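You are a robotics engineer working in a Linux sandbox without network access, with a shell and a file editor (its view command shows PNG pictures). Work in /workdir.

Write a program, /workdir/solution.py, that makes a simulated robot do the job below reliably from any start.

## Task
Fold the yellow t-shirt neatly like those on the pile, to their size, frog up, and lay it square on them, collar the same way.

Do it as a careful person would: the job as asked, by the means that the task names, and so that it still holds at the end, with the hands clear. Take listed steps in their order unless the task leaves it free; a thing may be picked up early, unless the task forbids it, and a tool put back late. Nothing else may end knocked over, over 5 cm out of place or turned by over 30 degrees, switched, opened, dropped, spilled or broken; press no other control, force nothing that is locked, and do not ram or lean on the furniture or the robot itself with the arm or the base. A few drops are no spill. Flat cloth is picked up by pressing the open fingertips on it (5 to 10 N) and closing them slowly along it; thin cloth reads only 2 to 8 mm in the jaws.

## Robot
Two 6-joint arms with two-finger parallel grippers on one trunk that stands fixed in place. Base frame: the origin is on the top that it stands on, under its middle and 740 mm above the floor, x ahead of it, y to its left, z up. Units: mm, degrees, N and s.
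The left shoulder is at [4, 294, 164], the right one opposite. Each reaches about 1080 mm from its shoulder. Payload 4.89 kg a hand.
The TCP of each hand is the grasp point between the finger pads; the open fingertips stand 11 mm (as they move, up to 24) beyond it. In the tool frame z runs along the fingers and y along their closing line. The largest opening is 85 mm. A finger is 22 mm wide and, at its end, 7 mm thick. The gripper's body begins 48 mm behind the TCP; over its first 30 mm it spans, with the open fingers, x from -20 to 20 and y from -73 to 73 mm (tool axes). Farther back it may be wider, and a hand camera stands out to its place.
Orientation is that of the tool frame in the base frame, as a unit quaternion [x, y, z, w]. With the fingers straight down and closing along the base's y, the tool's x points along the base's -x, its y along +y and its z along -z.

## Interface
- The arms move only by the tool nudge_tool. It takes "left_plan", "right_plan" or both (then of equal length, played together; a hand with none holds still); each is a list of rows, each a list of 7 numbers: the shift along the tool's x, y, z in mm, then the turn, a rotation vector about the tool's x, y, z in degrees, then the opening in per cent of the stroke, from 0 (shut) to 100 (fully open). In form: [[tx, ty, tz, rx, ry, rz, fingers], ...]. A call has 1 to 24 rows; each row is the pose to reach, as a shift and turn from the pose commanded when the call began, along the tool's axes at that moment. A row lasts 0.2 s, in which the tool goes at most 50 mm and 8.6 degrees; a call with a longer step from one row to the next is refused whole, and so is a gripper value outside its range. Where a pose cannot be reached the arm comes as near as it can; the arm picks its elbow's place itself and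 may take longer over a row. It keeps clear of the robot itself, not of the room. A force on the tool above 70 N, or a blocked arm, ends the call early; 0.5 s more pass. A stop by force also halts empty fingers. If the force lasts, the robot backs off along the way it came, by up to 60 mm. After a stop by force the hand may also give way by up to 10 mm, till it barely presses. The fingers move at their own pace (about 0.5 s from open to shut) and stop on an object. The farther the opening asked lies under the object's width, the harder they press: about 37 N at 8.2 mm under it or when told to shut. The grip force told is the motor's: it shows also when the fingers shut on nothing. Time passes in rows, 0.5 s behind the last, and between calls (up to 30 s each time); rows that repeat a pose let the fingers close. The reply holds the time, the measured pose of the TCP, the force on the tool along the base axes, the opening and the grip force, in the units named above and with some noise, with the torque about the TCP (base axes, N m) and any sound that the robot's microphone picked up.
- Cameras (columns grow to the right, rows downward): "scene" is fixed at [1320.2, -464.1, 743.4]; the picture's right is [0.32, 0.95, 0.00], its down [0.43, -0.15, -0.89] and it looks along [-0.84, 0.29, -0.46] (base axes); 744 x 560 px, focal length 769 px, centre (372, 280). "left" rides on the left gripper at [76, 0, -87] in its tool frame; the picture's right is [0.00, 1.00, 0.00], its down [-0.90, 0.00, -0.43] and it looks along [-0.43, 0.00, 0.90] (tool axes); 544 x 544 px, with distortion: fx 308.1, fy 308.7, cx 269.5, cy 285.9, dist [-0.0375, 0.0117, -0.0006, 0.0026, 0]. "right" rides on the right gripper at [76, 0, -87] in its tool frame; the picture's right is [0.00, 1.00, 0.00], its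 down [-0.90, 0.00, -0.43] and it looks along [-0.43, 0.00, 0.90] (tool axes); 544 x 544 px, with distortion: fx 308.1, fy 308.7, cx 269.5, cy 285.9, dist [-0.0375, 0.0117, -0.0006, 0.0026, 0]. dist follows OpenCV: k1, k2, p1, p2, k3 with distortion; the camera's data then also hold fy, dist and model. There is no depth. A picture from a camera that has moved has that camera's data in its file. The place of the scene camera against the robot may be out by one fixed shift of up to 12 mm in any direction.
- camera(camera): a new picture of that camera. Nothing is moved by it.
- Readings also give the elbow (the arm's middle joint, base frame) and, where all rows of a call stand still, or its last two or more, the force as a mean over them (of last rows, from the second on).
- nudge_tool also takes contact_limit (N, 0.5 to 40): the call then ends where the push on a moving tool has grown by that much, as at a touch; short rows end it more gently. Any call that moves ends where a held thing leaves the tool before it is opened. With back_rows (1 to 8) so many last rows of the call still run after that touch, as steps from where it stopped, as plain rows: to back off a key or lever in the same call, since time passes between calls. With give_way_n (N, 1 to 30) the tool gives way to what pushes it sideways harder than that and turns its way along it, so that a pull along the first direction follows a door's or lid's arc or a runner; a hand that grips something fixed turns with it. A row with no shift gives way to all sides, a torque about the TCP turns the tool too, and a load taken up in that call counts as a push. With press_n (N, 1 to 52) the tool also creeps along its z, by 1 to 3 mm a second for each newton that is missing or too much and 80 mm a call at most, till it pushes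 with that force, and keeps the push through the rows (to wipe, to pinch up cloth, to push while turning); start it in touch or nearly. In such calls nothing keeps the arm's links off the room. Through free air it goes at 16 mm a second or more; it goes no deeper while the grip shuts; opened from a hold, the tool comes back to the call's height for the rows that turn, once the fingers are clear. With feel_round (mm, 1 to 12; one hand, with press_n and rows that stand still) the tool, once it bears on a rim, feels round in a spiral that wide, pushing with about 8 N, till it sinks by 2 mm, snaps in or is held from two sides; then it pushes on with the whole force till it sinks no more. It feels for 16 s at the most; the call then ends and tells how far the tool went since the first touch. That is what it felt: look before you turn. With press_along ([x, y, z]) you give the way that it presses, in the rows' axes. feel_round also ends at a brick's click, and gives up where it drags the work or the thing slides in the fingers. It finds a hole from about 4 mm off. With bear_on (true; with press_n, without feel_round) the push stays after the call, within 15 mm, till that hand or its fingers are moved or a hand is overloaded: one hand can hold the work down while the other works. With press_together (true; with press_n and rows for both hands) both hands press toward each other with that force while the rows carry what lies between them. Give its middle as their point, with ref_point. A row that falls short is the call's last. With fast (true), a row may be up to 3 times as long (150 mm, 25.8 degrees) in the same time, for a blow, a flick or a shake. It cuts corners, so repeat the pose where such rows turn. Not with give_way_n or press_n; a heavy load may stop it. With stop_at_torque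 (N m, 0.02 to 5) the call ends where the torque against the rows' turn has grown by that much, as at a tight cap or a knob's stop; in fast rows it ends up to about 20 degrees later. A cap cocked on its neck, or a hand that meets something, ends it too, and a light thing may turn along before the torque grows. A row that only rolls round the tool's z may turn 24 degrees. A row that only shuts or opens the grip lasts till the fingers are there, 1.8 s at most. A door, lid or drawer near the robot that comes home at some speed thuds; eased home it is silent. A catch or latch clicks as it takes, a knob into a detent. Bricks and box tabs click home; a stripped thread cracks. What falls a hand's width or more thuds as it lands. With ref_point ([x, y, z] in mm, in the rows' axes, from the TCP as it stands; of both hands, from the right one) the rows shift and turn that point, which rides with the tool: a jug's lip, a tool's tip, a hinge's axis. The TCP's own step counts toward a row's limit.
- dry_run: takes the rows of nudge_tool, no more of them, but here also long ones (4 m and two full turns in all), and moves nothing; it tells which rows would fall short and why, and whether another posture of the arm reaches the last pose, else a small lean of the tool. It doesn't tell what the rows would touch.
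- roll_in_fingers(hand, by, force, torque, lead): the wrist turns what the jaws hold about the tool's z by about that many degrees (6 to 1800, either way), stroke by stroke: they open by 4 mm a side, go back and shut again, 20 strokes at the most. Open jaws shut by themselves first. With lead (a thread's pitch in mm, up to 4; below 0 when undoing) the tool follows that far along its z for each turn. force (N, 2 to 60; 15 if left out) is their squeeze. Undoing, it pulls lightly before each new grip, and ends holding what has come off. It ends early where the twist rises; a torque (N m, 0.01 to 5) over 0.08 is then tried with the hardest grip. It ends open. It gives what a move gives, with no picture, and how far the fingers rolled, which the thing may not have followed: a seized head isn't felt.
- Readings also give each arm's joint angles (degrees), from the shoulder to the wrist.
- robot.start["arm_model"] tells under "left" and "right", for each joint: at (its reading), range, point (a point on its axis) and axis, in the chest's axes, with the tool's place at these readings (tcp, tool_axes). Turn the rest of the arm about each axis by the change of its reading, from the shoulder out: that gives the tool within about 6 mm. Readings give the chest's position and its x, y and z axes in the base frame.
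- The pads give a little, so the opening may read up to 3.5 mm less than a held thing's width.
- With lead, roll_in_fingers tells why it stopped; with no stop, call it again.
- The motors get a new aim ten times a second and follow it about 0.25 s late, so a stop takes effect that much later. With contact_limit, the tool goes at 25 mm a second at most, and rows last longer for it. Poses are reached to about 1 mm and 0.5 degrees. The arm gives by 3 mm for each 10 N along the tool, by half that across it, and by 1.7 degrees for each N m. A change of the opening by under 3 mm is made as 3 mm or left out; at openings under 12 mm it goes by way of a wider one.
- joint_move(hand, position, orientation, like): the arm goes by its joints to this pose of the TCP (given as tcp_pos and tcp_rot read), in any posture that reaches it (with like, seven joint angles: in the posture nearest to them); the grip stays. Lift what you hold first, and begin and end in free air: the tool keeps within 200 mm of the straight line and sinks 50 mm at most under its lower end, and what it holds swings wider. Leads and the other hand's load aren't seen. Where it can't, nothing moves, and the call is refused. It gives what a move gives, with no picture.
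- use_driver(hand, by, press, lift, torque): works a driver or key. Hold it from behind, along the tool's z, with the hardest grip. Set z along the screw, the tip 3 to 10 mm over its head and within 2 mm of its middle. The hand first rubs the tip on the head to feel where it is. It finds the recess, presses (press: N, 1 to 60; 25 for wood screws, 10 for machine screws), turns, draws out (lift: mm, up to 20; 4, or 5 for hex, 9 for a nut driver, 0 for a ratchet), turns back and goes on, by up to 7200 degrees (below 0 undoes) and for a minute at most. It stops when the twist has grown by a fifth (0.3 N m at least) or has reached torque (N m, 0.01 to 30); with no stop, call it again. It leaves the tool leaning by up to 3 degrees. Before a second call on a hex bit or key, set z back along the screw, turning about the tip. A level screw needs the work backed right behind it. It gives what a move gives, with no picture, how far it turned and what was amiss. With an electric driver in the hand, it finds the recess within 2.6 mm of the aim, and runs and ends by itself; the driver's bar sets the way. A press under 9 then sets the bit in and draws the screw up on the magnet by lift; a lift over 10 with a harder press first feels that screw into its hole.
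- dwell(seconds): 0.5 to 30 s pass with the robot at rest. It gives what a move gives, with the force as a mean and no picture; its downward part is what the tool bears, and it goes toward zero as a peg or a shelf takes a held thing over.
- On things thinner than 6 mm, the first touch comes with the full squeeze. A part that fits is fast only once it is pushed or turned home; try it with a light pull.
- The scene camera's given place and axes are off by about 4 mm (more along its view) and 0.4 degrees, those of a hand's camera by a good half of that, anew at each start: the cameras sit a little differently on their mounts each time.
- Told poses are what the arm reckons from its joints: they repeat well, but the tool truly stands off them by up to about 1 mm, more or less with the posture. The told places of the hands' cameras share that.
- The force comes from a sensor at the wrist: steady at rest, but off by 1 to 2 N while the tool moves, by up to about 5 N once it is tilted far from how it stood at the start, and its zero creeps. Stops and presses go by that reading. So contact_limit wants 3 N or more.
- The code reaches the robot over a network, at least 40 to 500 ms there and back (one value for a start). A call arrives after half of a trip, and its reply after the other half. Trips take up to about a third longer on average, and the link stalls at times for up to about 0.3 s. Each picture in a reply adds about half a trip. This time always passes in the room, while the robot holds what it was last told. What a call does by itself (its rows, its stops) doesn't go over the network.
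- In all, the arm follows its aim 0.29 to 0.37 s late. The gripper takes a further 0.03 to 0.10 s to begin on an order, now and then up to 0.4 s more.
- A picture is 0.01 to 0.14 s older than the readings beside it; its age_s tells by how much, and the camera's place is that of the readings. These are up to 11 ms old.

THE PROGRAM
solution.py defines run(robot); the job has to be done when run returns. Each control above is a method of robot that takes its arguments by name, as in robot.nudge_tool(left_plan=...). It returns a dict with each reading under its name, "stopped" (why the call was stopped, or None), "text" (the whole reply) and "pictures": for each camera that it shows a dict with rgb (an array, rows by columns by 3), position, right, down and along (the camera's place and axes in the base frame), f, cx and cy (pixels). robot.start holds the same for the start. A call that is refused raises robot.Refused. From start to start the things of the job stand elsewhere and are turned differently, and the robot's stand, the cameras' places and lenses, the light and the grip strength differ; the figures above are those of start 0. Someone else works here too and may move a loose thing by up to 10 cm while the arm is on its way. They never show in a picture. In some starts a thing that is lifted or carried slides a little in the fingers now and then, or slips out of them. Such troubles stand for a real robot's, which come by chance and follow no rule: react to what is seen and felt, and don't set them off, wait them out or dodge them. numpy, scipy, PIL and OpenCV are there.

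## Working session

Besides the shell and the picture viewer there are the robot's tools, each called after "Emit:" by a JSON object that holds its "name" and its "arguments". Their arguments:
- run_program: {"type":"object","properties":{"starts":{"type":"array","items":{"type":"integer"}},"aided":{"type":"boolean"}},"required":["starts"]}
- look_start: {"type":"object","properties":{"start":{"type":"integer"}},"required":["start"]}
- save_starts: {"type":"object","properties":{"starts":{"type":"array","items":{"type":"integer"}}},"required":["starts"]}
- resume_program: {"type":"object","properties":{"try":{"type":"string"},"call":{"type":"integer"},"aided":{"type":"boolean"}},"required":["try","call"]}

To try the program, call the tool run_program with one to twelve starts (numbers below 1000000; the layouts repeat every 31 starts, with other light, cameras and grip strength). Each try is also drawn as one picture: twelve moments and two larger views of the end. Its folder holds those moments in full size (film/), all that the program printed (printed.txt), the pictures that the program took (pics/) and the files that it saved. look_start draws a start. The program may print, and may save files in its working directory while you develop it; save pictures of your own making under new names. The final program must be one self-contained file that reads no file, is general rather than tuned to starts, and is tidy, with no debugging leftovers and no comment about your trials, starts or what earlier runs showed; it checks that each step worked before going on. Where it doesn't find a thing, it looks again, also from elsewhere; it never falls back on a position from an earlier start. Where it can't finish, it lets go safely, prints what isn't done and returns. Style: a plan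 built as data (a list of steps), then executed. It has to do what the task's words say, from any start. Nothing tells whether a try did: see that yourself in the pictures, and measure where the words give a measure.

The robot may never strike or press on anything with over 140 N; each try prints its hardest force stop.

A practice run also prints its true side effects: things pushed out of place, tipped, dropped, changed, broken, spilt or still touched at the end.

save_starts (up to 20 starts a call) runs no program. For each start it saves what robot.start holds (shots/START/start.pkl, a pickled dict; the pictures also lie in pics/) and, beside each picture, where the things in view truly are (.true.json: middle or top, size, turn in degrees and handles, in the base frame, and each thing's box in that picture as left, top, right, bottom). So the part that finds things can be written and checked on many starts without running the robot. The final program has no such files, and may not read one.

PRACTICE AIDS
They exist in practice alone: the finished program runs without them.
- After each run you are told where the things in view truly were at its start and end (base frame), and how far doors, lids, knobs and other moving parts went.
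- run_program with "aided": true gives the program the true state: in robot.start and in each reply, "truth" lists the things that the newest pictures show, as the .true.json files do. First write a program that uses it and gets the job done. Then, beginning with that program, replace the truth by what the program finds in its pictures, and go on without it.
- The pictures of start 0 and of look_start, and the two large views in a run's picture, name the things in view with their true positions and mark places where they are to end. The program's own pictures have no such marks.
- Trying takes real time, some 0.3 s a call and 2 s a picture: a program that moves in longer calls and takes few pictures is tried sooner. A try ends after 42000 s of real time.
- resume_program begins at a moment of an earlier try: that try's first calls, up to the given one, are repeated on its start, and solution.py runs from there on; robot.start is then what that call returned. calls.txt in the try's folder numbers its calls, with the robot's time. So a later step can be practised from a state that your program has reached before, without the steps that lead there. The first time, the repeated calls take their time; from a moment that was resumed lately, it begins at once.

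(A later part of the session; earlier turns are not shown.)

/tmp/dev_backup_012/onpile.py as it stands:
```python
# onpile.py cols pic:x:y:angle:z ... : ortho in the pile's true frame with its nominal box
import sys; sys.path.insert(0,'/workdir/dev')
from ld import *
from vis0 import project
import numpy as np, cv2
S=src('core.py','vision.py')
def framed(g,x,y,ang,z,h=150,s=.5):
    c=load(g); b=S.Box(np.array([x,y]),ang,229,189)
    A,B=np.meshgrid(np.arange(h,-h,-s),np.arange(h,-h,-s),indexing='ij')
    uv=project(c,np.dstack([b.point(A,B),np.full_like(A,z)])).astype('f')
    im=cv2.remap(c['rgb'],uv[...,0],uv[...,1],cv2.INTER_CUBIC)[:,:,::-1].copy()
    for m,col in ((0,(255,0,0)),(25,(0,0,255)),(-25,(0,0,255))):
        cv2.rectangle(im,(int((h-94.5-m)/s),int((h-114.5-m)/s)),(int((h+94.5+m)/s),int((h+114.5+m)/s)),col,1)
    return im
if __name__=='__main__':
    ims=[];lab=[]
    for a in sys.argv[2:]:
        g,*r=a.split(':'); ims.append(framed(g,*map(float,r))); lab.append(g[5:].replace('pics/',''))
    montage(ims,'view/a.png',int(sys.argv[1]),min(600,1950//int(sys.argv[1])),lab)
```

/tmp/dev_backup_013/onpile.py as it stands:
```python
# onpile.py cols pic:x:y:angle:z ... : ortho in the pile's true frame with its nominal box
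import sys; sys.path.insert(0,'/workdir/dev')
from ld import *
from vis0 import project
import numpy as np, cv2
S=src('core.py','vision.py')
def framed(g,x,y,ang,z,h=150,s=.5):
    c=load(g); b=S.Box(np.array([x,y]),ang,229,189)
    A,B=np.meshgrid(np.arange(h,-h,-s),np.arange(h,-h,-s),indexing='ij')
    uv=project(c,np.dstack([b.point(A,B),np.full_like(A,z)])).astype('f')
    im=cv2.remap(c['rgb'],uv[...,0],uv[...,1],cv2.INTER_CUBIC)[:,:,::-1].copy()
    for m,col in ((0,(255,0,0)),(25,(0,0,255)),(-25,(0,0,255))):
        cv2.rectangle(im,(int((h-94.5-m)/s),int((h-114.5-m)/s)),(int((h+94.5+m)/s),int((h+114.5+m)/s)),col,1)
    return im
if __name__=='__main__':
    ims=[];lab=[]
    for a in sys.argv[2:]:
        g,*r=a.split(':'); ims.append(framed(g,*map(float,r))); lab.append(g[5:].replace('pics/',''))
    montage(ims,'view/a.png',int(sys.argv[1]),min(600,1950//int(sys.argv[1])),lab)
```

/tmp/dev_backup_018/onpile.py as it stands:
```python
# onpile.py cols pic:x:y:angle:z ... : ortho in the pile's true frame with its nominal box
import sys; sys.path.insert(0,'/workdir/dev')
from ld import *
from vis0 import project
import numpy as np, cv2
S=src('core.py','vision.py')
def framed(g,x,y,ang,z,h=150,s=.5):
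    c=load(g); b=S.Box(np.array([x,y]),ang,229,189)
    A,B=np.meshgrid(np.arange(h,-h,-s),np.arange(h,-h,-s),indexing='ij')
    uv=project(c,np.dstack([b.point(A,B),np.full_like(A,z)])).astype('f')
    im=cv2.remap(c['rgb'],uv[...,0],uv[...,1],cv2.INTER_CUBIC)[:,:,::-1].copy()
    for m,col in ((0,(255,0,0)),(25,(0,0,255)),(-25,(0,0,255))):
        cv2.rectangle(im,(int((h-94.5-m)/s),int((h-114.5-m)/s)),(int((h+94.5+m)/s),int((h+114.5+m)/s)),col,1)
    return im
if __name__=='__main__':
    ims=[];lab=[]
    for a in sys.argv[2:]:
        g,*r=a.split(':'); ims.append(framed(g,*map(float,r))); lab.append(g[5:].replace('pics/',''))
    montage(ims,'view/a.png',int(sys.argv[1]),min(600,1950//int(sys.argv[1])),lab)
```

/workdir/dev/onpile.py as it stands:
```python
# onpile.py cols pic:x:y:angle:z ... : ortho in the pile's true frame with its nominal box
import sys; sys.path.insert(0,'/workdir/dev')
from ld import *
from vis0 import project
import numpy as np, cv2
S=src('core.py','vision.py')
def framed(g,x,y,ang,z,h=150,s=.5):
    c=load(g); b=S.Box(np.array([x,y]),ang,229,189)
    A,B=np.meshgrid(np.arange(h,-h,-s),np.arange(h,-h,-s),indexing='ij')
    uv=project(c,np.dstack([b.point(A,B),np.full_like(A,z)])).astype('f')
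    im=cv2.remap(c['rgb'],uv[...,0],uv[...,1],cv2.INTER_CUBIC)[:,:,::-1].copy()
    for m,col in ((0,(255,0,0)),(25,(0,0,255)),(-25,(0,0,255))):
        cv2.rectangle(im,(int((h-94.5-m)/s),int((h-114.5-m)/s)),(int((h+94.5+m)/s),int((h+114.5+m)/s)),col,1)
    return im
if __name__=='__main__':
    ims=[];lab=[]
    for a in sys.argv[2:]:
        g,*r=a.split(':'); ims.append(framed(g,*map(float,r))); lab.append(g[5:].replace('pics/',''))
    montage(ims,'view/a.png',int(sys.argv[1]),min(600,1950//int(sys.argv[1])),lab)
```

View /workdir/view/b.png

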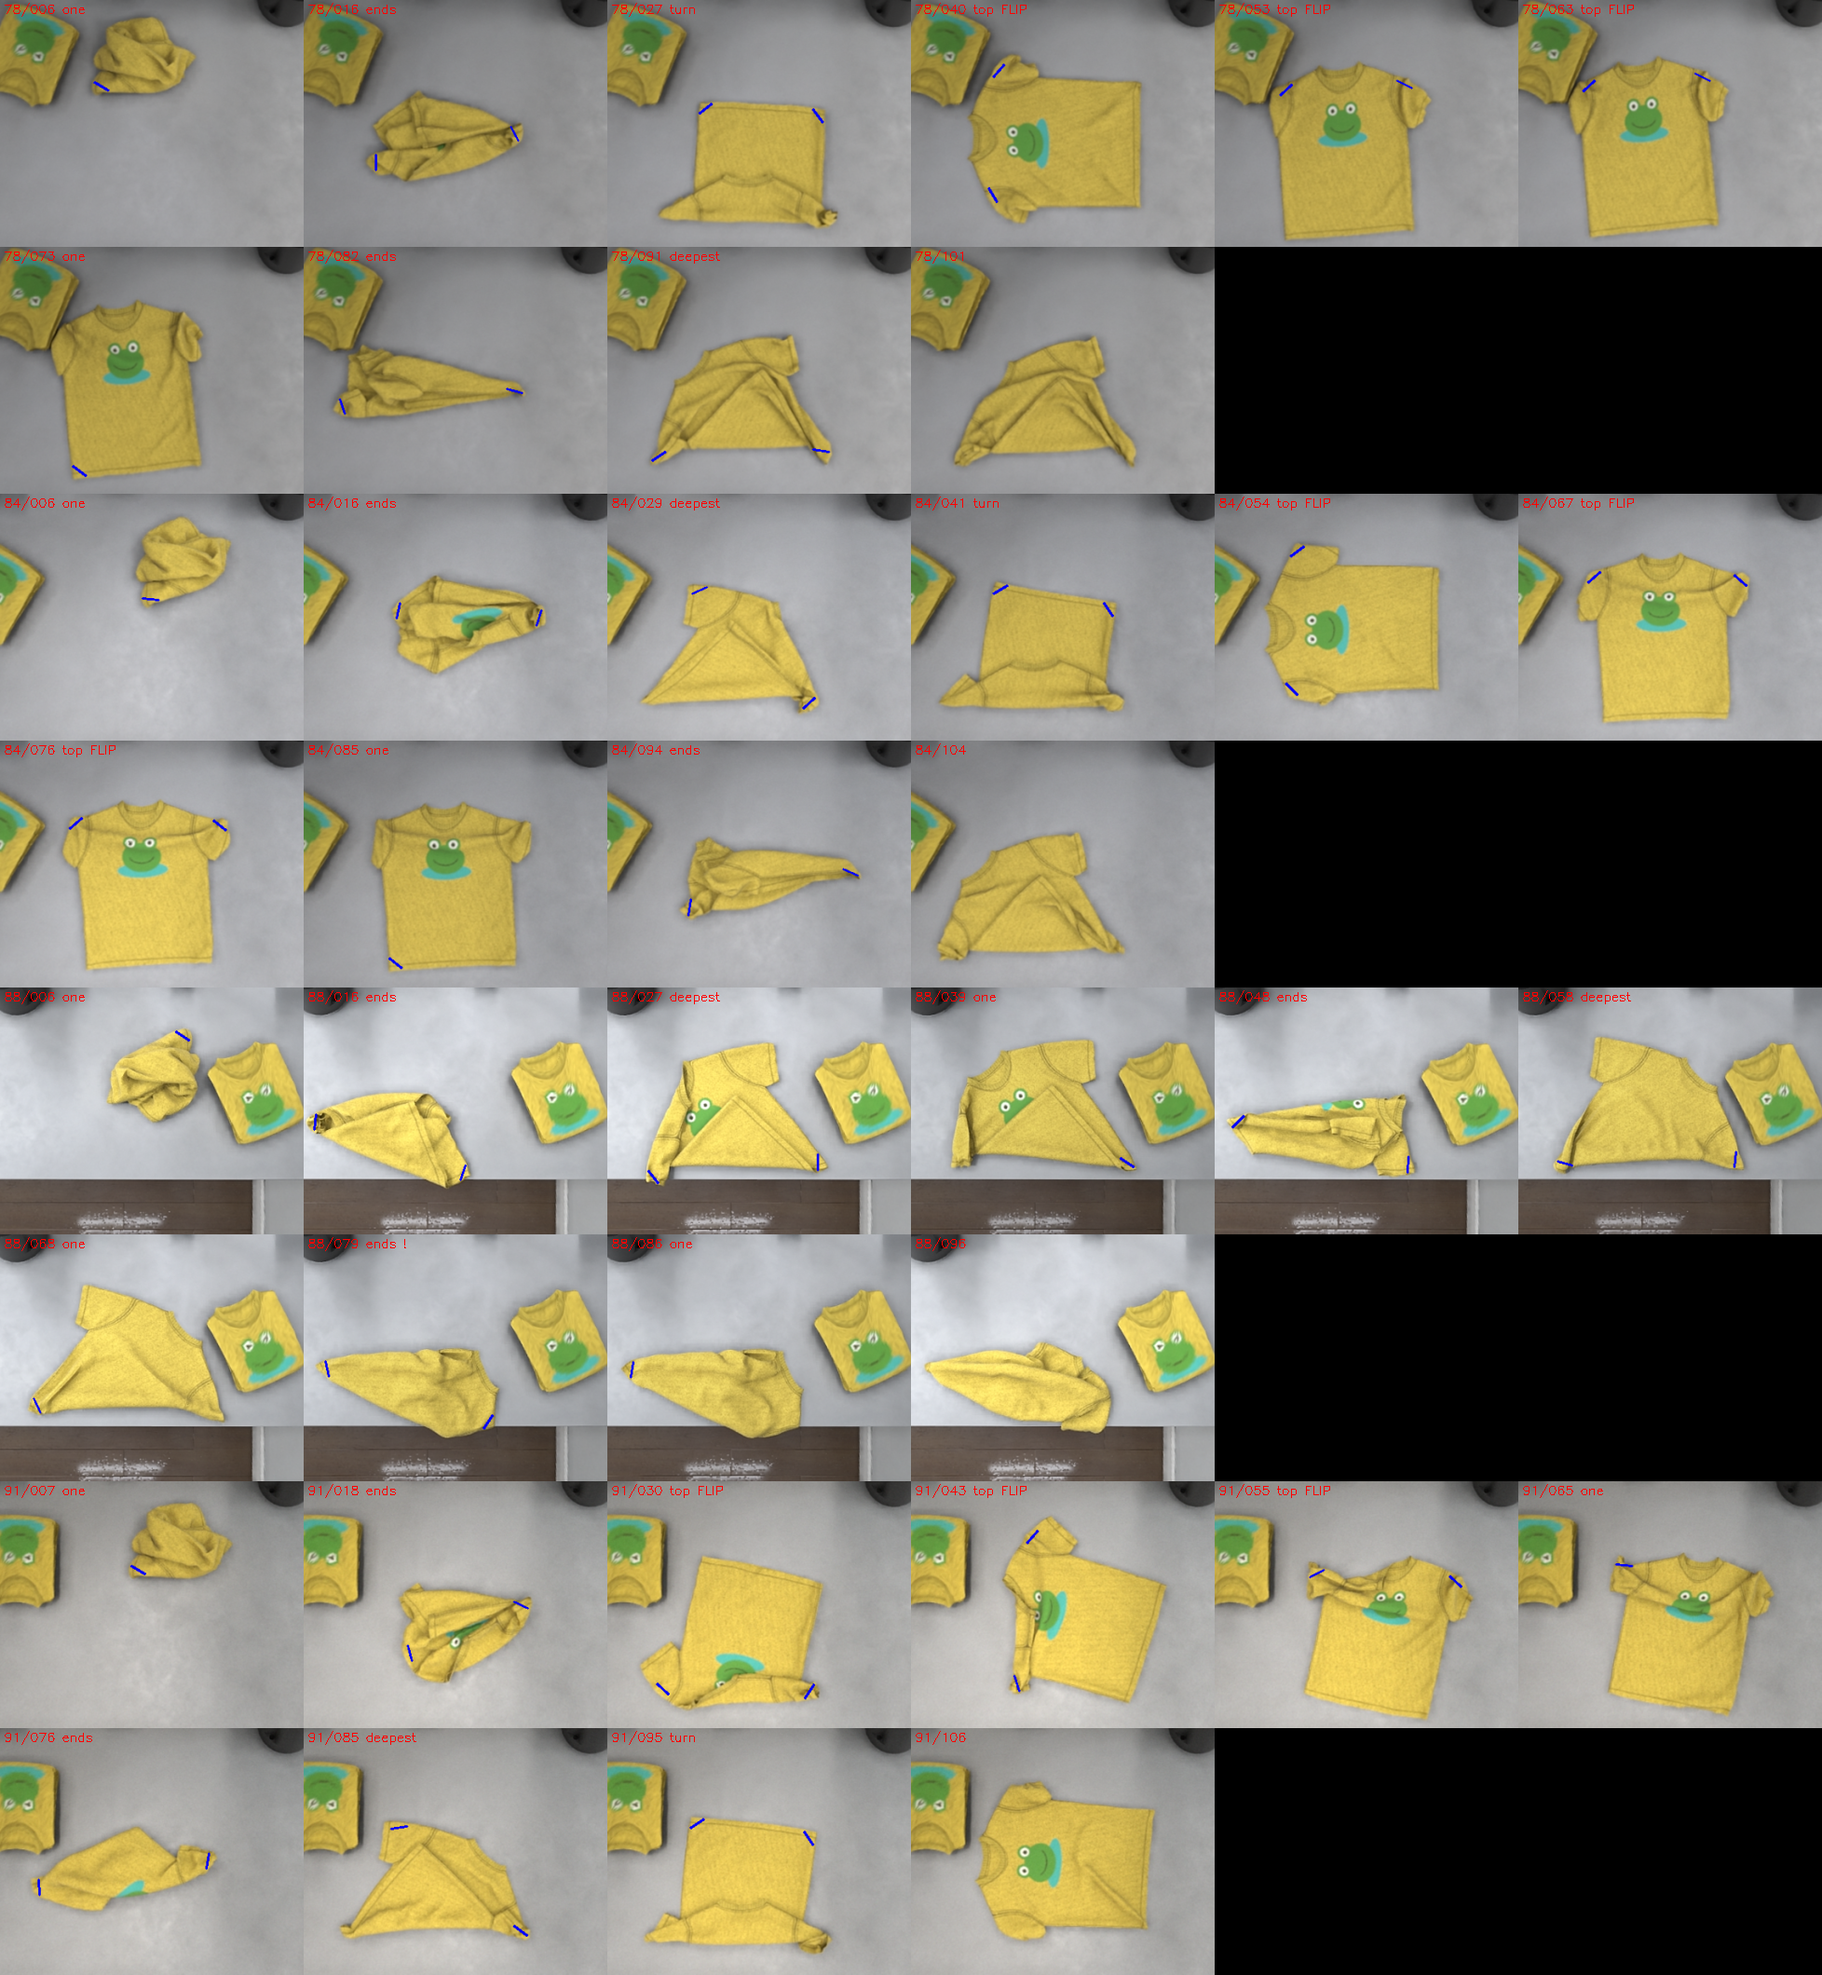

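View /workdir/view/a.png

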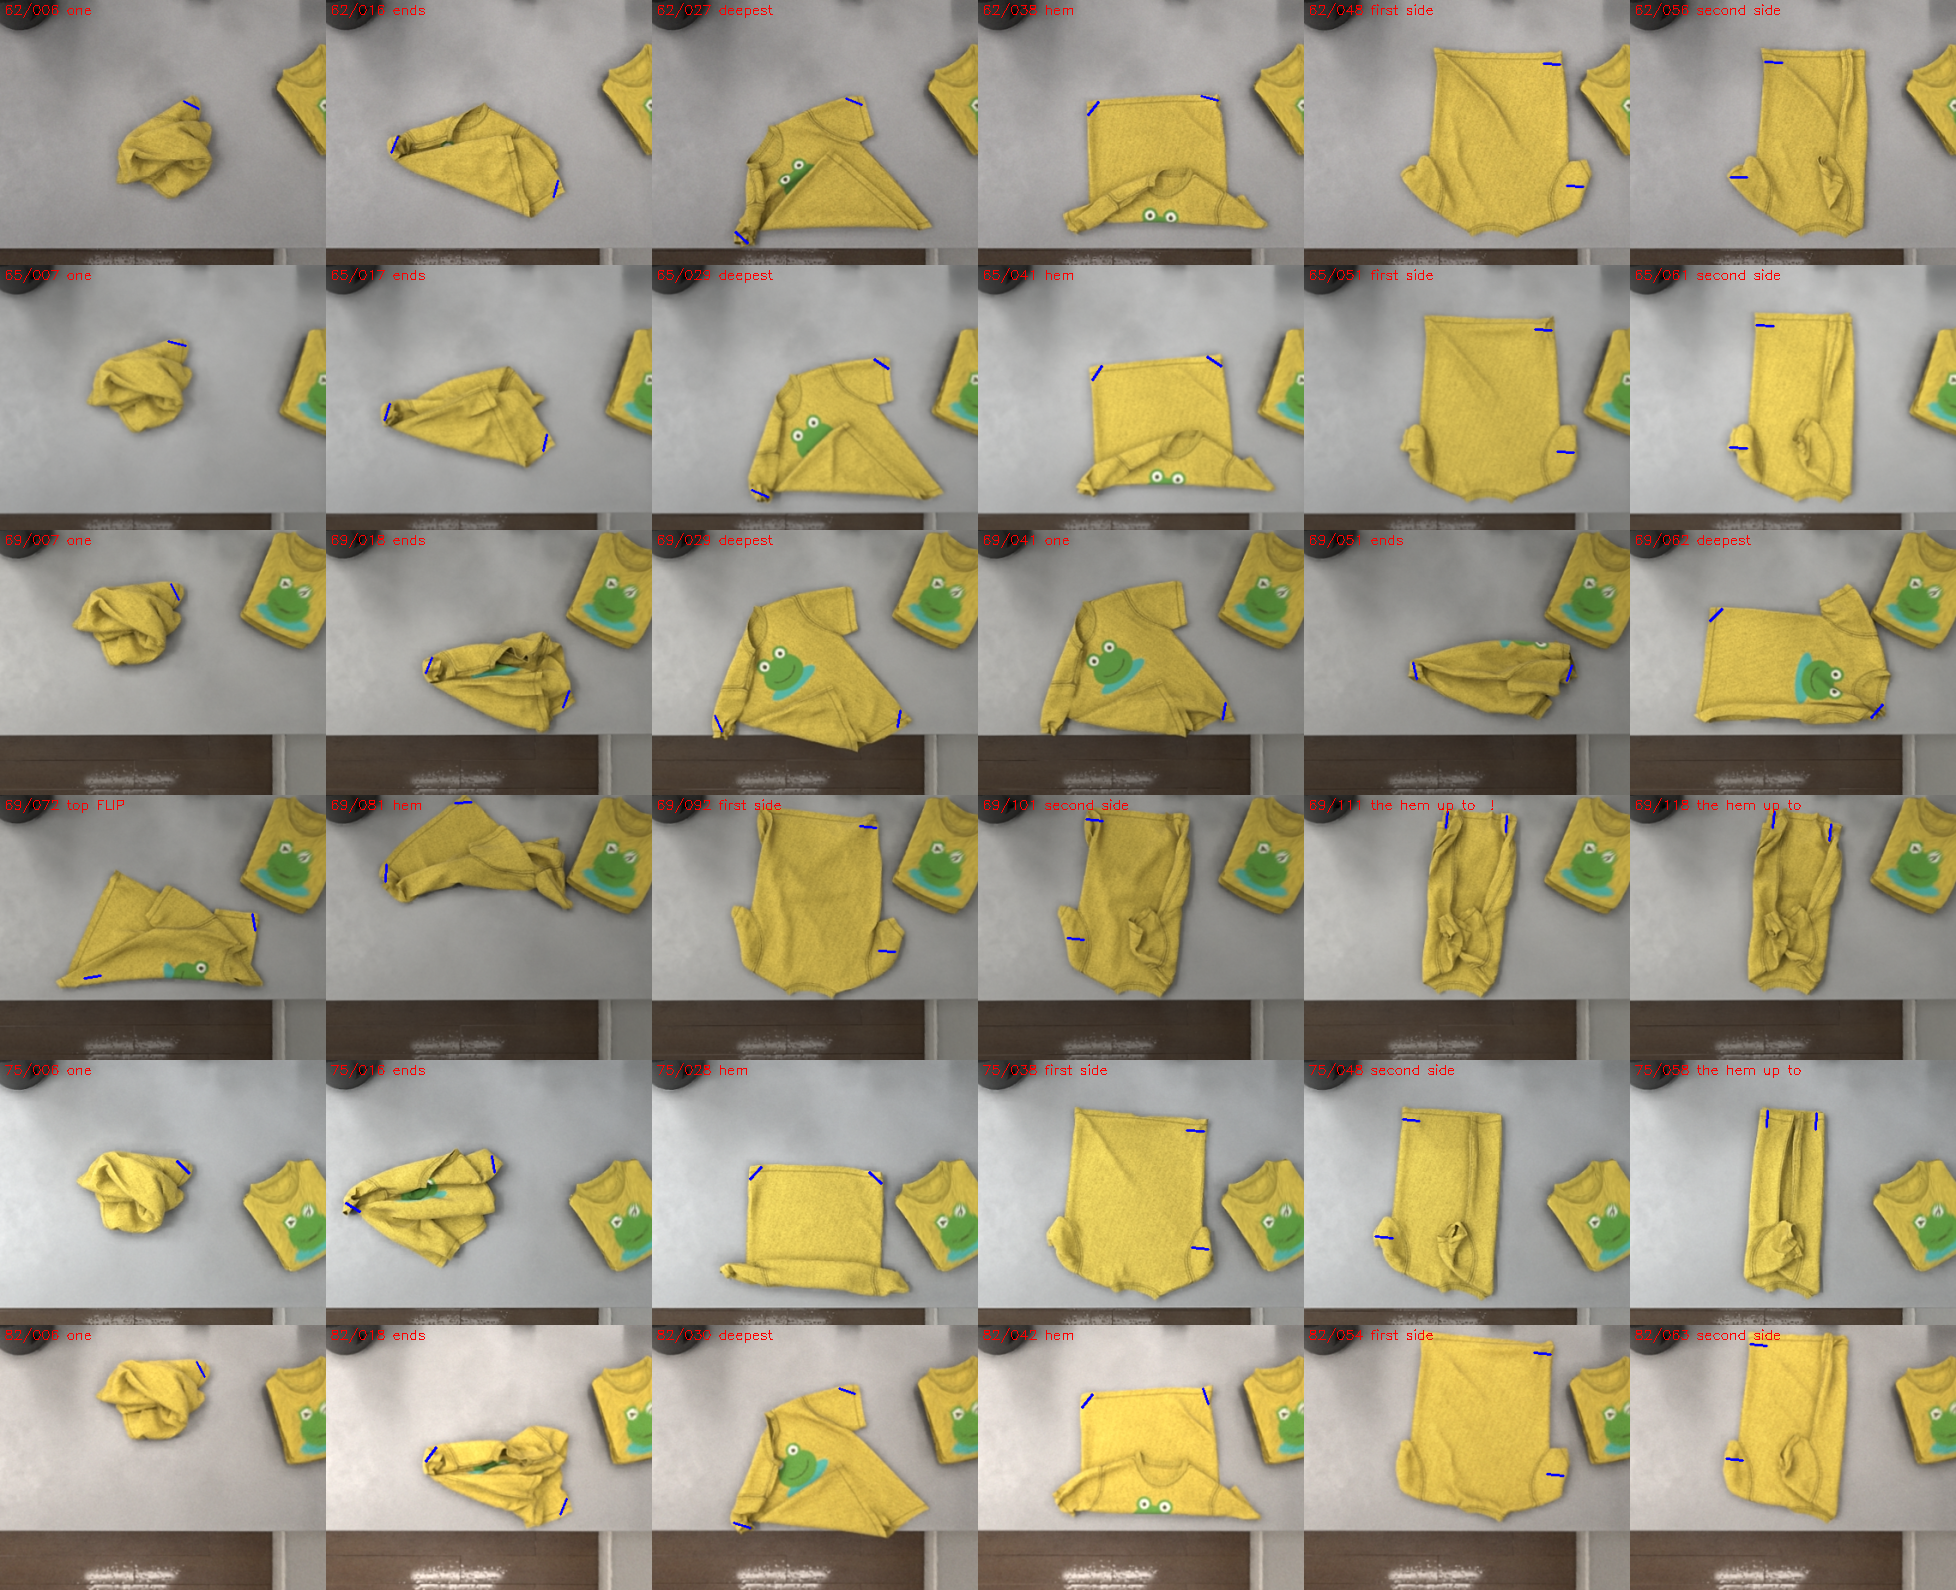

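```bash
cd /workdir && for s in 62 65 69 75 82; do echo == $s; grep -n -E "^pile|packet|lags|on pile|halved" runs/018_start$s/log.txt | cut -c1-220; ls runs/018_start$s/pics/*.png | tail -12 | xargs -n1 basename | tr '\n' ' '; echo; done; sed -n '/turn the shirt/,$p' runs/018_start75/log.txt | cut -c1-260 | head -70
```

```text
== 62
9:pile Box(middle=array([303.3, 286.2]), angle=-144.47434976665284, length=214.0, width=182.0) edge 643.0 Space(side={'left': 550.0, 'right': 620.0}, front=2000.0)
162:halved -19.976328482721527 211.97704567877852 [ 5.  4.  2.  1.  2.  2.  3.  3.  4. -3. -3. -2. -1. -1. -2. -2. -3. -5.]
164:packet -19.976328482721527 211.97704567877852 2.3710664718934638 149.45337416150005 62.0
037_left.png 038_right.png 047_left.png 048_right.png 055_left.png 056_right.png 064_left.png 065_right.png 072_left.png 073_right.png 084_left.png 085_right.png 
== 65
9:pile Box(middle=array([343.4, 299.9]), angle=160.50726212319435, length=214.0, width=182.0) edge 641.0 Space(side={'left': 550.0, 'right': 620.0}, front=2000.0)
171:halved -26.810121780946467 205.11577889148003 [-3. -2. -3. -3. -4. -4. -3. -4. -4.  1.  1.  0. -1. -1. -2. -1. -1. -2.]
173:packet -26.810121780946467 205.11577889148003 -1.5889081684391684 151.92590067242648 62.0
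195:on pile [21.8  1.8] -0.6565603872681436 28.56666224497235
197:lags {64.0: np.float64(-22.53539528460429), -64.0: np.float64(-21.068657401631498)}
203:on pile [21.8  2.1] -0.27905703024183026 28.56666224497235
050_left.png 051_right.png 060_left.png 061_right.png 069_left.png 070_right.png 079_left.png 080_right.png 089_left.png 090_right.png 092_left.png 093_right.png 
== 69
9:pile Box(middle=array([215.8, 212.8]), angle=153.76929505198166, length=214.0, width=182.0) edge 547.0 Space(side={'left': 550.0, 'right': 620.0}, front=2000.0)
277:halved -215.106189288662 204.88181456951847 [  3.   3.  -1.   6.  10.  12.  12.  12.   8.   5.  -1.  -4.  -5.  -5.  -6.  -6.  -6.  -8.  -9. -10.  -1.   1.   3.   6.   8.   9.   8.   9.   8.   6.   2.   2.   1.   3.  
295:halved -51.30379623954629 202.71366838714846 [ 13.  17.  17.  16.  15.  15.  13.   9.  -2.  -8. -12.   9.   9.   8.   4.   2.   2.   4.   5.   5.   3.   2.]
297:packet -51.30379623954629 202.71366838714846 5.173372995085657 159.01746462669482 66.0
319:on pile [39.2  4.8] 2.4934382188711197 30.657120349451944
321:lags {64.0: np.float64(-36.28519439765073), -64.0: np.float64(-41.85383073635947)}
327:on pile [39.   5.4] 3.0662328654152873 30.657120349451944
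099_left.png 101_right.png 110_left.png 111_right.png 117_left.png 118_right.png 124_left.png 125_right.png 134_left.png 135_right.png 137_left.png 138_right.png 
== 75
9:pile Box(middle=array([428.3, 217.3]), angle=-149.39320416307385, length=214.0, width=182.0) edge 645.0 Space(side={'left': 550.0, 'right': 620.0}, front=2000.0)
145:halved -24.66595965598041 212.84432036168317 [-4. -5. -6. -5. -5. -5. -5. -5. -1.  0. -4. -6. -5. -6. -6. -5. -4. -3. -3. -4.]
147:packet -24.66595965598041 212.84432036168317 -0.06902301317434478 156.47903877510092 60.04165499008366
169:on pile [-1.7  3.2] -5.2361102955700005 5.607480128157945
171:lags {64.0: np.float64(-3.7483794269343207), -64.0: np.float64(7.932927693272688)}
184:lags {64.0: np.float64(-6.6424335619104795), -64.0: np.float64(12.009110714938231)}
197:lags {64.0: np.float64(-13.856113828794108), -64.0: np.float64(6.923328033193727)}
210:lags {64.0: np.float64(-20.0399046397459), -64.0: np.float64(2.7475304600933157)}
216:on pile [10.1 -7.2] -9.795324012646603 7.013254293908901
067_left.png 068_right.png 078_left.png 079_right.png 083_left.png 084_right.png 089_left.png 090_right.png 095_left.png 096_right.png 098_left.png 099_right.png 
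== 82
9:pile Box(middle=array([273.4, 249.5]), angle=-163.42961143167497, length=214.0, width=182.0) edge 545.0 Space(side={'left': 550.0, 'right': 620.0}, front=2000.0)
183:halved -18.409531001619207 211.56616343929022 [ -4.  -7.  -8.  -9.  -8.  -9. -10. -10.  -9.   1.   1.   1.   2.   3.   4.   6.   6.   6.]
185:packet -18.409531001619207 211.56616343929022 -5.951568625142393 149.9756944409094 56.0
217:on pile [-41.3 -27.2] -66.59949638427503 13.445480923756747
041_left.png 042_right.png 053_left.png 054_right.png 062_left.png 063_right.png 074_left.png 075_right.png 082_left.png 083_right.png 096_left.png 097_right.png 
STEP turn the shirt over onto the pile
packet -24.66595965598041 212.84432036168317 -0.06902301317434478 156.47903877510092 60.04165499008366
take 1 room 10 {'left': (array([586.6, -42.7]), -95), 'right': (array([ 554.1, -172.5]), 85)}
#50 t=141.2 (+6.2) real=34 rows=15  
      left tip [584.7 -41.3   8.1] yaw -95 lean [ 6.  -0.9] F [0.4, 0.1, -0.6] w 60.0 gf 0.1
      right tip [ 553.5 -173.6    9.6] yaw 85 lean [ 5.8 -5.3] F [-1.0, -0.5, -0.4] w 60.8 gf 0.2
#51 t=144.8 (+3.6) real=230 rows=4 {'press_n': 10.0} 
      left tip [583.8 -41.    5.8] yaw -94 lean [ 6.1 -0.3] F [-2.0, 0.6, 12.2] w 8.4 gf 34.7
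      right tip [ 553.1 -172.1    6.6] yaw 85 lean [ 5.5 -5.6] F [-2.8, 1.7, 10.9] w 8.4 gf 24.4
#52 t=149.2 (+4.4) real=293 rows=17  
      left tip [480.6 126.  241.2] yaw -80 lean [ 0.2 -0.6] F [0.2, -0.2, -0.7] w 7.2 gf 30.8
      right tip [482.7  -1.9 241.6] yaw 100 lean [ 0.2 -8.9] F [0.1, 0.3, -1.7] w 7.9 gf 23.8
#53 t=153.4 (+4.2) real=369 rows=17  
      left tip [456.4 308.5 175.6] yaw -60 lean [-19.7 -12. ] F [1.1, 0.0, -0.9] w 6.8 gf 30.2
      right tip [503.7 187.  176.6] yaw 121 lean [-19.9 -20.8] F [0.7, 0.2, -2.1] w 7.9 gf 22.9
#54 t=157.4 (+4.0) real=358 rows=16  
      left tip [343.8 241.7 136.4] yaw -60 lean [-26.7 -27.5] F [0.5, 0.3, -0.3] w 29.5 gf 0.0
      right tip [389.1 121.2 135.6] yaw 121 lean [-18. -27.] F [0.1, 0.2, -1.5] w 30.0 gf 0.1
#55 t=161.8 (+4.4) real=18 rows=18  
      left tip [492.2 267.9 397.8] yaw -0 lean [12.2 -0.6] F [0.7, 0.5, -1.2] w 85.2 gf 0.0
      right tip [ 491.7 -150.5  542.8] yaw -0 lean [12.1 -0. ] F [-1.0, -0.4, 0.8] w 85.2 gf 0.1
#56 pic left {"centre": [441.0, 214.0, 59.0], "corners": [[325.0, 252.0, 76.0], [407.0, 109.0, 72.0], [560.0, 189.0, 60.0], [473.0, 329.0, 59.0]], "top_z": 102.0, "own_corners": [[372.0, 156.0, 65.0], [381.0, 186.0, 67.0], [462.0, 179.0, 58.0], [399.0, 221.0, 
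#57 pic right {"centre": [441.0, 214.0, 59.0], "corners": [[325.0, 252.0, 76.0], [407.0, 109.0, 72.0], [560.0, 189.0, 60.0], [473.0, 329.0, 59.0]], "top_z": 102.0, "own_corners": [[372.0, 156.0, 65.0], [381.0, 186.0, 67.0], [462.0, 179.0, 58.0], [399.0, 221.0,
on pile [-1.7  3.2] -5.2361102955700005 5.607480128157945
STEP smooth the shoulders
lags {64.0: np.float64(-3.7483794269343207), -64.0: np.float64(7.932927693272688)}
take 1 room 37 {'left': (array([351. , 245.7]), -59)}
#58 t=165.5 (+3.7) real=49 rows=11  
      left tip [349.9 247.6  52.8] yaw -60 lean [ 0.3 -0.2] F [0.6, 0.4, 4.5] w 0.0 gf 28.1
      right tip [ 399.2 -418.6  260.5] yaw -0 lean [-0. -0.] F [-0.6, 0.2, -0.2] w 85.2 gf 0.0
#59 t=167.5 (+2.0) real=107 rows=6  
      left tip [329.5 233.8 121. ] yaw -59 lean [ 0.3 -0.2] F [0.3, 0.4, -1.1] w 0.0 gf 27.9
      right tip [ 400.2 -420.3  260.4] yaw -0 lean [-0.   0.1] F [-0.5, 0.1, -0.5] w 85.2 gf 0.1
#60 t=170.1 (+2.6) real=15 rows=9  
      left tip [492.7 269.  397.1] yaw -0 lean [12.  -0.5] F [0.5, 0.4, -0.8] w 85.2 gf 0.1
      right tip [ 491.9 -150.1  542.2] yaw -0 lean [11.8  0.1] F [-1.2, -0.7, 0.0] w 85.2 gf 0.1
#61 pic left {"centre": [440.0, 214.0, 58.0], "corners": [[313.0, 239.0, 65.0], [400.0, 112.0, 47.0], [560.0, 189.0, 60.0], [474.0, 330.0, 58.0]], "top_z": 94.0, "own_corners": [[372.0, 156.0, 64.0], [381.0, 187.0, 64.0], [461.0, 179.0, 58.0], [399.0, 221.0, 5
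#62 pic right {"centre": [440.0, 214.0, 58.0], "corners": [[313.0, 239.0, 65.0], [400.0, 112.0, 47.0], [560.0, 189.0, 60.0], [474.0, 330.0, 58.0]], "top_z": 94.0, "own_corners": [[372.0, 156.0, 64.0], [381.0, 187.0, 64.0], [461.0, 179.0, 58.0], [399.0, 221.0, 
lags {64.0: np.float64(-6.6424335619104795), -64.0: np.float64(12.009110714938231)}
take 1 room 38 {'left': (array([354.5, 247.8]), -59)}
#63 t=173.9 (+3.8) real=32 rows=11  
      left tip [353.4 249.4  52.1] yaw -59 lean [ 0.3 -0.4] F [0.6, 0.4, 2.6] w 0.0 gf 24.2
      right tip [ 399.5 -420.   259.8] yaw -0 lean [0.1 0.1] F [0.1, -0.3, -0.7] w 85.2 gf 0.0
#64 t=175.8 (+1.9) real=99 rows=6  
      left tip [331.7 234.5 120.7] yaw -59 lean [ 0.1 -0.5] F [0.4, 0.5, -1.0] w 0.0 gf 24.7
      right tip [ 399.6 -420.   259.8] yaw -0 lean [0.1 0.1] F [-0.1, -0.4, -0.7] w 85.2 gf 0.1
#65 t=178.4 (+2.6) real=8 rows=9  
      left tip [492.9 268.3 397.5] yaw -0 lean [12.2 -0.4] F [-0.1, 0.9, -0.5] w 85.2 gf 0.2
      right tip [ 492.8 -150.4  543.5] yaw 0 lean [11.8  0.4] F [-1.6, -0.9, 0.0] w 85.2 gf 0.1
#66 pic left {"centre": [437.0, 214.0, 58.0], "corners": [[308.0, 238.0, 49.0], [402.0, 109.0, 74.0], [554.0, 179.0, 62.0], [473.0, 330.0, 58.0]], "top_z": 93.0, "own_corners": [[370.0, 155.0, 62.0], [378.0, 186.0, 63.0], [459.0, 178.0, 58.0], [399.0, 221.0, 5
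#67 pic right {"centre": [437.0, 214.0, 58.0], "corners": [[308.0, 238.0, 49.0], [402.0, 109.0, 74.0], [554.0, 179.0, 62.0], [473.0, 330.0, 58.0]], "top_z": 93.0, "own_corners": [[370.0, 155.0, 62.0], [378.0, 186.0, 63.0], [459.0, 178.0, 58.0], [399.0, 221.0, 
lags {64.0: np.float64(-13.856113828794108), -64.0: np.float64(6.923328033193727)}
take 1 room 37 {'left': (array([350.1, 245.2]), -59)}
#68 t=182.2 (+3.8) real=34 rows=11  
      left tip [348.9 247.2  51.7] yaw -59 lean [ 0.1 -0.2] F [0.7, 0.0, 1.9] w 0.0 gf 25.2
      right tip [ 398.6 -419.5  260.1] yaw -0 lean [0.3 0.1] F [-0.3, 0.1, 0.4] w 85.2 gf 0.1
#69 t=184.2 (+2.0) real=104 rows=6  
      left tip [329.2 232.7 120.6] yaw -59 lean [-0.  -0.3] F [0.3, 0.0, -1.0] w 0.0 gf 25.6
      right tip [ 400.1 -420.6  260.1] yaw -0 lean [0.3 0.1] F [-0.6, -0.1, 0.4] w 85.2 gf 0.0
#70 t=187.0 (+2.8) real=80 rows=9  
      left tip [492.3 269.1 397.6] yaw 0 lean [12.2 -0.3] F [-0.1, 0.2, -1.2] w 85.2 gf 0.0
      right tip [ 492.5 -150.1  542.5] yaw -0 lean [11.8  0.2] F [-1.1, -0.6, 0.1] w 85.2 gf 0.0
#71 pic left {"centre": [435.0, 213.0, 57.0], "corners": [[304.0, 232.0, 49.0], [380.0, 102.0, 72.0], [551.0, 178.0, 66.0], [471.0, 329.0, 59.0]], "top_z": 78.0, "own_corners": [[369.0, 155.0, 60.0], [377.0, 185.0, 62.0], [457.0, 177.0, 58.0], [399.0, 221.0, 5
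#72 pic right {"centre": [435.0, 213.0, 57.0], "corners": [[304.0, 232.0, 49.0], [380.0, 102.0, 72.0], [551.0, 178.0, 66.0], [471.0, 329.0, 59.0]], "top_z": 78.0, "own_corners": [[369.0, 155.0, 60.0], [377.0, 185.0, 62.0], [457.0, 177.0, 58.0], [399.0, 221.0, 
lags {64.0: np.float64(-20.0399046397459), -64.0: np.float64(2.7475304600933157)}
#73 t=188.3 (+1.3) real=3 rows=1  
      left tip [491.2 269.1 397.1] yaw 0 lean [12.2 -0.2] F [0.7, 0.4, -1.3] w 85.2 gf 0.1
      right tip [ 491.3 -149.5  542.5] yaw -0 lean [12.1  0.2] F [-0.8, -0.8, 0.4] w 85.2 gf 0.1
#74 pic left {"centre": [435.0, 213.0, 57.0], "corners": [[304.0, 232.0, 49.0], [380.0, 102.0, 72.0], [551.0, 178.0, 66.0], [471.0, 329.0, 59.0]], "top_z": 78.0, "own_corners": [[369.0, 155.0, 60.0], [377.0, 185.0, 62.0], [457.0, 177.0, 58.0], [399.0, 221.0, 5
#75 pic right {"centre": [435.0, 213.0, 57.0], "corners": [[304.0, 232.0, 49.0], [380.0, 102.0, 72.0], [551.0, 178.0, 66.0], [471.0, 329.0, 59.0]], "top_z": 78.0, "own_corners": [[369.0, 155.0, 60.0], [377.0, 185.0, 62.0], [457.0, 177.0, 58.0], [399.0, 221.0, 
```

```bash
cd /workdir && sed -n '/def fold_half/,$p' dev/job8.py | head -90; ls; cat dev/ld.py
```

```text
    def fold_half(self):
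        strip = fit_box(self.view, self.shirt, self.body.angle, 8.0)
        note("strip", strip)
        rim = outline(self.shirt)
        axis = direction(strip.angle)
        crease = strip.point(0.0)
        grips = [tip_grip(self.shirt, rim[(rim @ direction(strip.angle + turn)).argmax()]) for turn in (135, -135)]
        routes = [folding(spot, closing, crease - 8 * axis, axis, 15.0) for spot, closing in grips]
        self.arms.move(self.take([(0, [Grip(spot, closing, route, top=10) for (spot, closing), route in zip(grips, routes)])]))

    def lay_on_pile(self):
        packet = fit_box(self.view, self.shirt, self.body.angle, 20.0)
        note("packet", packet)
        out, travel = -direction(packet.angle), -direction(self.pile.angle)
        turn = wrap(self.pile.angle - heading(out))
        mode = self.variant % 4
        inset, opening, tilt, top, asides = [(24, 32.0, 0.0, 20, (1, -1)), (14, 50.0, 20.0, 4, (1, -1)), (14, 50.0, 20.0, 4, (0,)), (10, 50.0, 45.0, 3, (0,))][mode]
        spots = [packet.point(inset - packet.length / 2, sign * (packet.width / 2 - 22)) for sign in asides]
        z, length = self.pile.height, packet.length - 8
        first, end = self.pile.point(self.pile.length / 2 - 5), self.pile.point(self.pile.length / 2 - length)
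        start = np.mean(spots, 0)
        route = [Way(at(start, 45), 0.0, 0.0, out * tilt), Way(at(start - out * 60, 140), 0.0, 0.0),
                 Way(at(start - out * 130, length + z + 30), 0.0, 0.0),
                 Way(at((start - out * 130 + first) / 2, length + z + 35), turn / 2, 0.0),
                 Way(at(first, length + z + 25), turn, 0.0), Way(at(first, length + z - 10), turn, 0.0, speed=20)]
        route += [Way(at(first + travel * length * far, z + length * high + 6), turn, 0.0, travel * 45 * far, speed=30)
                  for far, high in ((0.3, 0.75), (0.7, 0.45))]
        route += [Way(at(end, z + 6), turn, 0.0, travel * 45, speed=20), Way(at(end, z + 4), turn, 30.0, travel * 45),
                  Way(at(end + travel * 35, z + 20), turn, 30.0, travel * 45), Way(at(end + travel * 35, z + 90), turn, 30.0)]
        routes = between(spots, route, np.linalg.norm(spots[0] - spots[1])) if len(spots) > 1 else [route]
        routes = self.take([(0, [Grip(spot, packet.angle, route, top, opening, out * tilt) for spot, route in zip(spots, routes)])])
        self.arms.move(routes, upto=5)
        self.arms.picture("scene")
        self.arms.move({hand: route[5:] for hand, route in routes.items()})
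dev
mk.sh
montage.py
pics
runs
shots
solution.py
start0
view
import sys,glob,json,pickle,os,time; sys.path[:0]=['/workdir','/workdir/dev']
from vis0 import load, ortho
from montage import montage
def src(*names):
    g={}
    import types
    m=types.ModuleType('sol'); sys.modules['sol']=m
    exec(compile(''.join(open('/workdir/dev/'+n).read() for n in names),'sol','exec'),m.__dict__)
    return m
```

```bash
cd /workdir && R=runs/018_start; python3 dev/onpile.py 4 ${R}75/pics/078_left.png:428:217:-149.4:58 ${R}75/pics/083_left.png:428:217:-149.4:58 ${R}75/pics/089_left.png:428:217:-149.4:58 ${R}75/pics/098_left.png:428:217:-149.4:58 ${R}62/pics/084_left.png:303:286:-144.5:58 ${R}65/pics/089_left.png:343:300:160.5:58 ${R}69/pics/134_left.png:216:213:153.8:58 ${R}82/pics/096_left.png:273:249.5:-163.4:58
```

```text
(no output)
```

View /workdir/view/a.png

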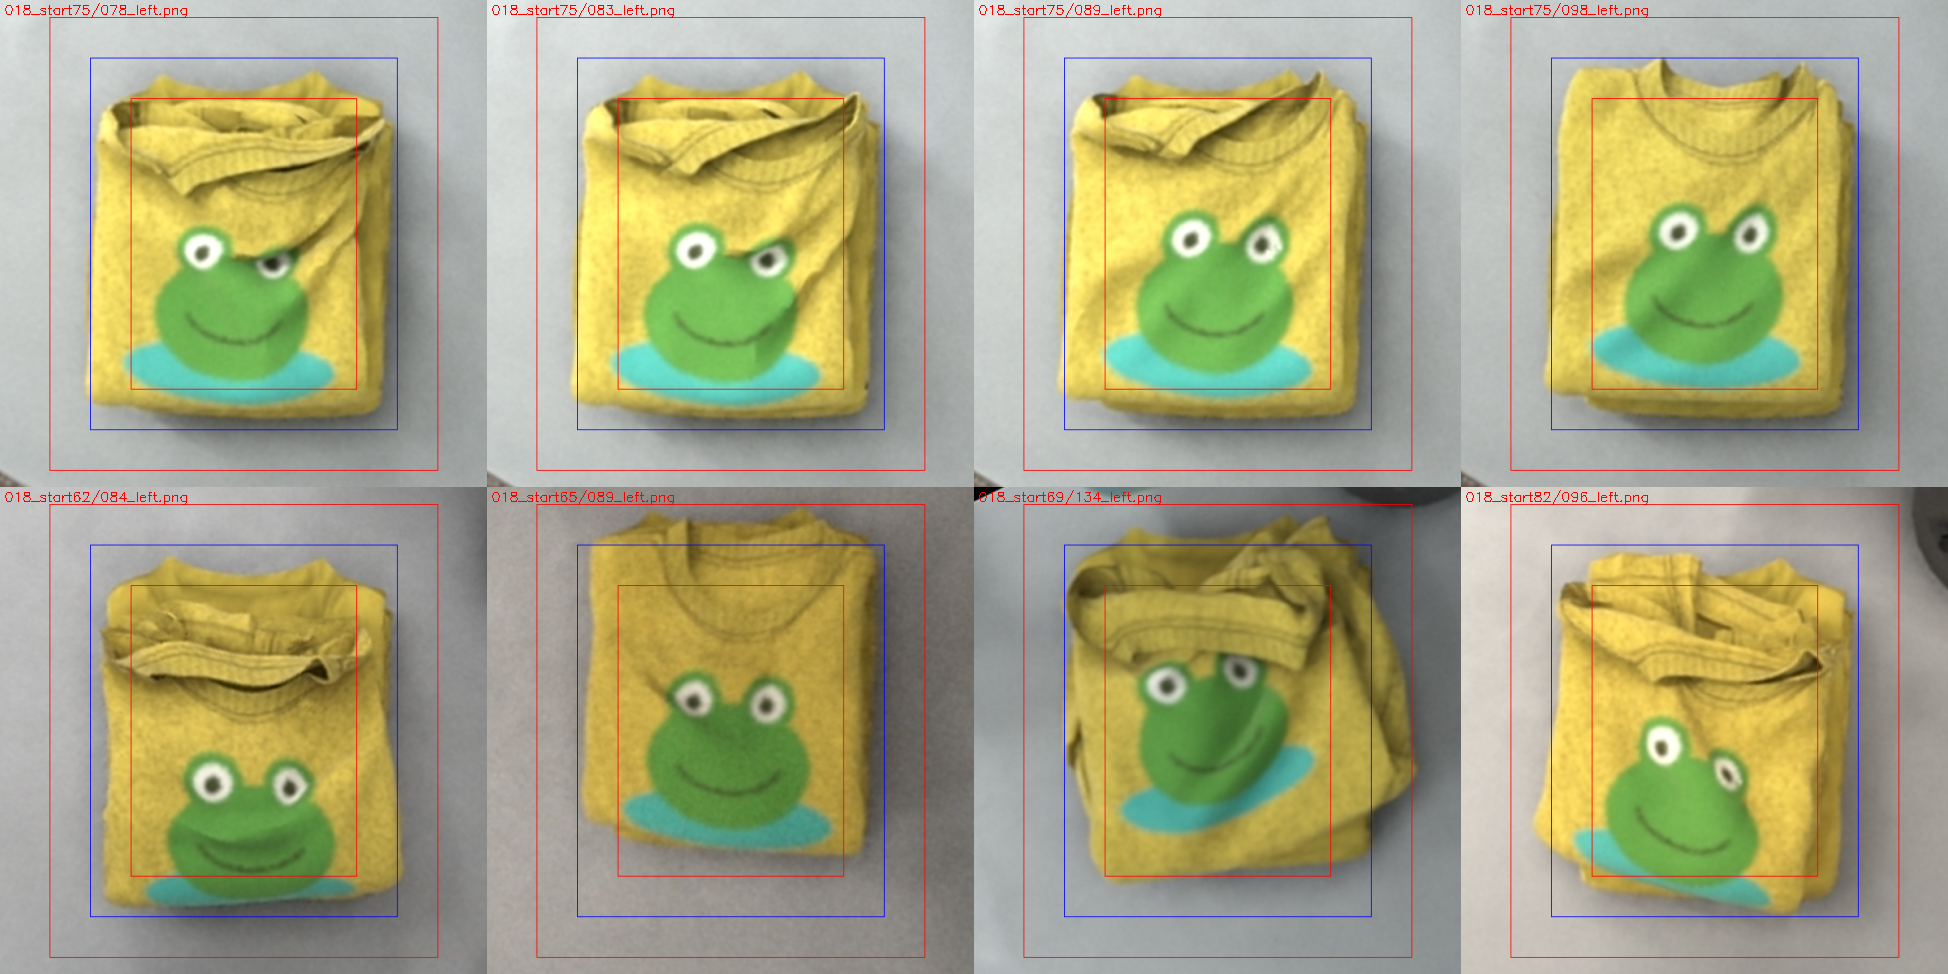

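```bash
cd /workdir && ls runs | tr '\n' ' '; echo; for d in runs/00[6-9]_* runs/01[0-2]_*; do echo $d $(ls $d/pics/*scene.png 2>/dev/null | xargs -n1 basename | tr '\n' ' ') $(grep -c . $d/log.txt 2>/dev/null) $(grep -m1 -E "^packet" $d/log.txt | cut -c1-100); done
```

```text
002_start1 004_start0 005_start0 005_start3 005_start6 006_start0 006_start1 006_start10 006_start11 006_start18 006_start21 006_start22 006_start24 006_start3 006_start4 006_start6 006_start8 007_start0 007_start1 007_start10 007_start15 007_start18 007_start21 007_start22 007_start26 007_start27 007_start3 007_start5 007_start6 008_start0 008_start1 008_start10 008_start15 008_start18 008_start21 008_start22 008_start26 008_start27 008_start3 008_start5 008_start6 009_start3 010_start27 011_start27 012_start27 013_start31 013_start32 013_start33 013_start34 013_start38 013_start40 013_start44 013_start48 013_start51 013_start53 013_start57 013_start61 014_start53 015_start0 015_start1 015_start2 015_start3 015_start4 015_start5 016_start0 016_start1 016_start2 016_start3 016_start4 016_start5 016_start6 016_start7 017_start0 017_start1 017_start2 018_start62 018_start63 018_start64 018_start65 018_start69 018_start71 018_start75 018_start78 018_start82 018_start84 018_start88 018_start91 
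runs/006_start0 000_scene.png 009_scene.png 023_scene.png 029_scene.png 33
runs/006_start1 000_scene.png 009_scene.png 024_scene.png 030_scene.png 33
runs/006_start10 000_scene.png 008_scene.png 022_scene.png 027_scene.png 33
runs/006_start11 000_scene.png 009_scene.png 16
runs/006_start18 000_scene.png 009_scene.png 024_scene.png 030_scene.png 33
runs/006_start21 000_scene.png 009_scene.png 023_scene.png 028_scene.png 33
runs/006_start22 000_scene.png 009_scene.png 023_scene.png 028_scene.png 33
runs/006_start24 000_scene.png 008_scene.png 16
runs/006_start3 000_scene.png 009_scene.png 16
runs/006_start4 000_scene.png 008_scene.png 16
runs/006_start6 000_scene.png 009_scene.png 023_scene.png 028_scene.png 33
runs/006_start8 000_scene.png 009_scene.png 16
runs/007_start0 000_scene.png 41
runs/007_start1 000_scene.png 028_scene.png 039_scene.png 050_scene.png 061_scene.png 063_scene.png 118
runs/007_start10 000_scene.png 046_scene.png 94
runs/007_start15 000_scene.png 026_scene.png 035_scene.png 046_scene.png 97
runs/007_start18 000_scene.png 025_scene.png 037_scene.png 044_scene.png 054_scene.png 103
runs/007_start21 000_scene.png 047_scene.png 94
runs/007_start22 000_scene.png 026_scene.png 043_scene.png 055_scene.png 061_scene.png 071_scene.png 143
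runs/007_start26 000_scene.png 022_scene.png 042_scene.png 053_scene.png 102
runs/007_start27 000_scene.png 41
runs/007_start3 000_scene.png 046_scene.png 94
runs/007_start5 000_scene.png 41
runs/007_start6 000_scene.png 023_scene.png 043_scene.png 053_scene.png 105
runs/008_start0 000_scene.png 106_scene.png 111_scene.png 242 packet Box(middle=array([486.9, -21.4]), angle=-9.955547180700279, length=np.float64(216.64063412362
runs/008_start1 000_scene.png 175
runs/008_start10 000_scene.png 171
runs/008_start15 000_scene.png 174
runs/008_start18 000_scene.png 31
runs/008_start21 000_scene.png 175
runs/008_start22 000_scene.png 117_scene.png 246 packet Box(middle=array([336.9, 77.3]), angle=176.56580453126463, length=np.float64(200.88923816362
runs/008_start26 000_scene.png 188
runs/008_start27 000_scene.png 164
runs/008_start3 000_scene.png 109_scene.png 115_scene.png 246 packet Box(middle=array([379.4, -72.5]), angle=12.603961045874797, length=np.float64(385.28778362354
runs/008_start5 000_scene.png 107_scene.png 112_scene.png 238 packet Box(middle=array([ 443.5, -120.7]), angle=-8.368646037116065, length=np.float64(207.677532933
runs/008_start6 000_scene.png 174
runs/009_start3 16
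runs/010_start27 047_scene.png 056_scene.png 066_scene.png 075_scene.png 080_scene.png 087_scene.png 117 packet -14.863363164712762 (np.float64(117.00780971916083), np.float64(-86.19167658355038)) 218.6630
runs/011_start27 049_scene.png 061_scene.png 070_scene.png 080_scene.png 085_scene.png 092_scene.png 89 packet -26.985382126321 207.4289356555175 (np.float64(95.91546390541593), np.float64(-88.54026629777
runs/012_start27 083_scene.png 091_scene.png 62 packet -26.33910016215209 207.75730934865524 (np.float64(95.59101474556817), np.float64(-88.54549900basename: missing operand
Try 'basename --help' for more information.
```

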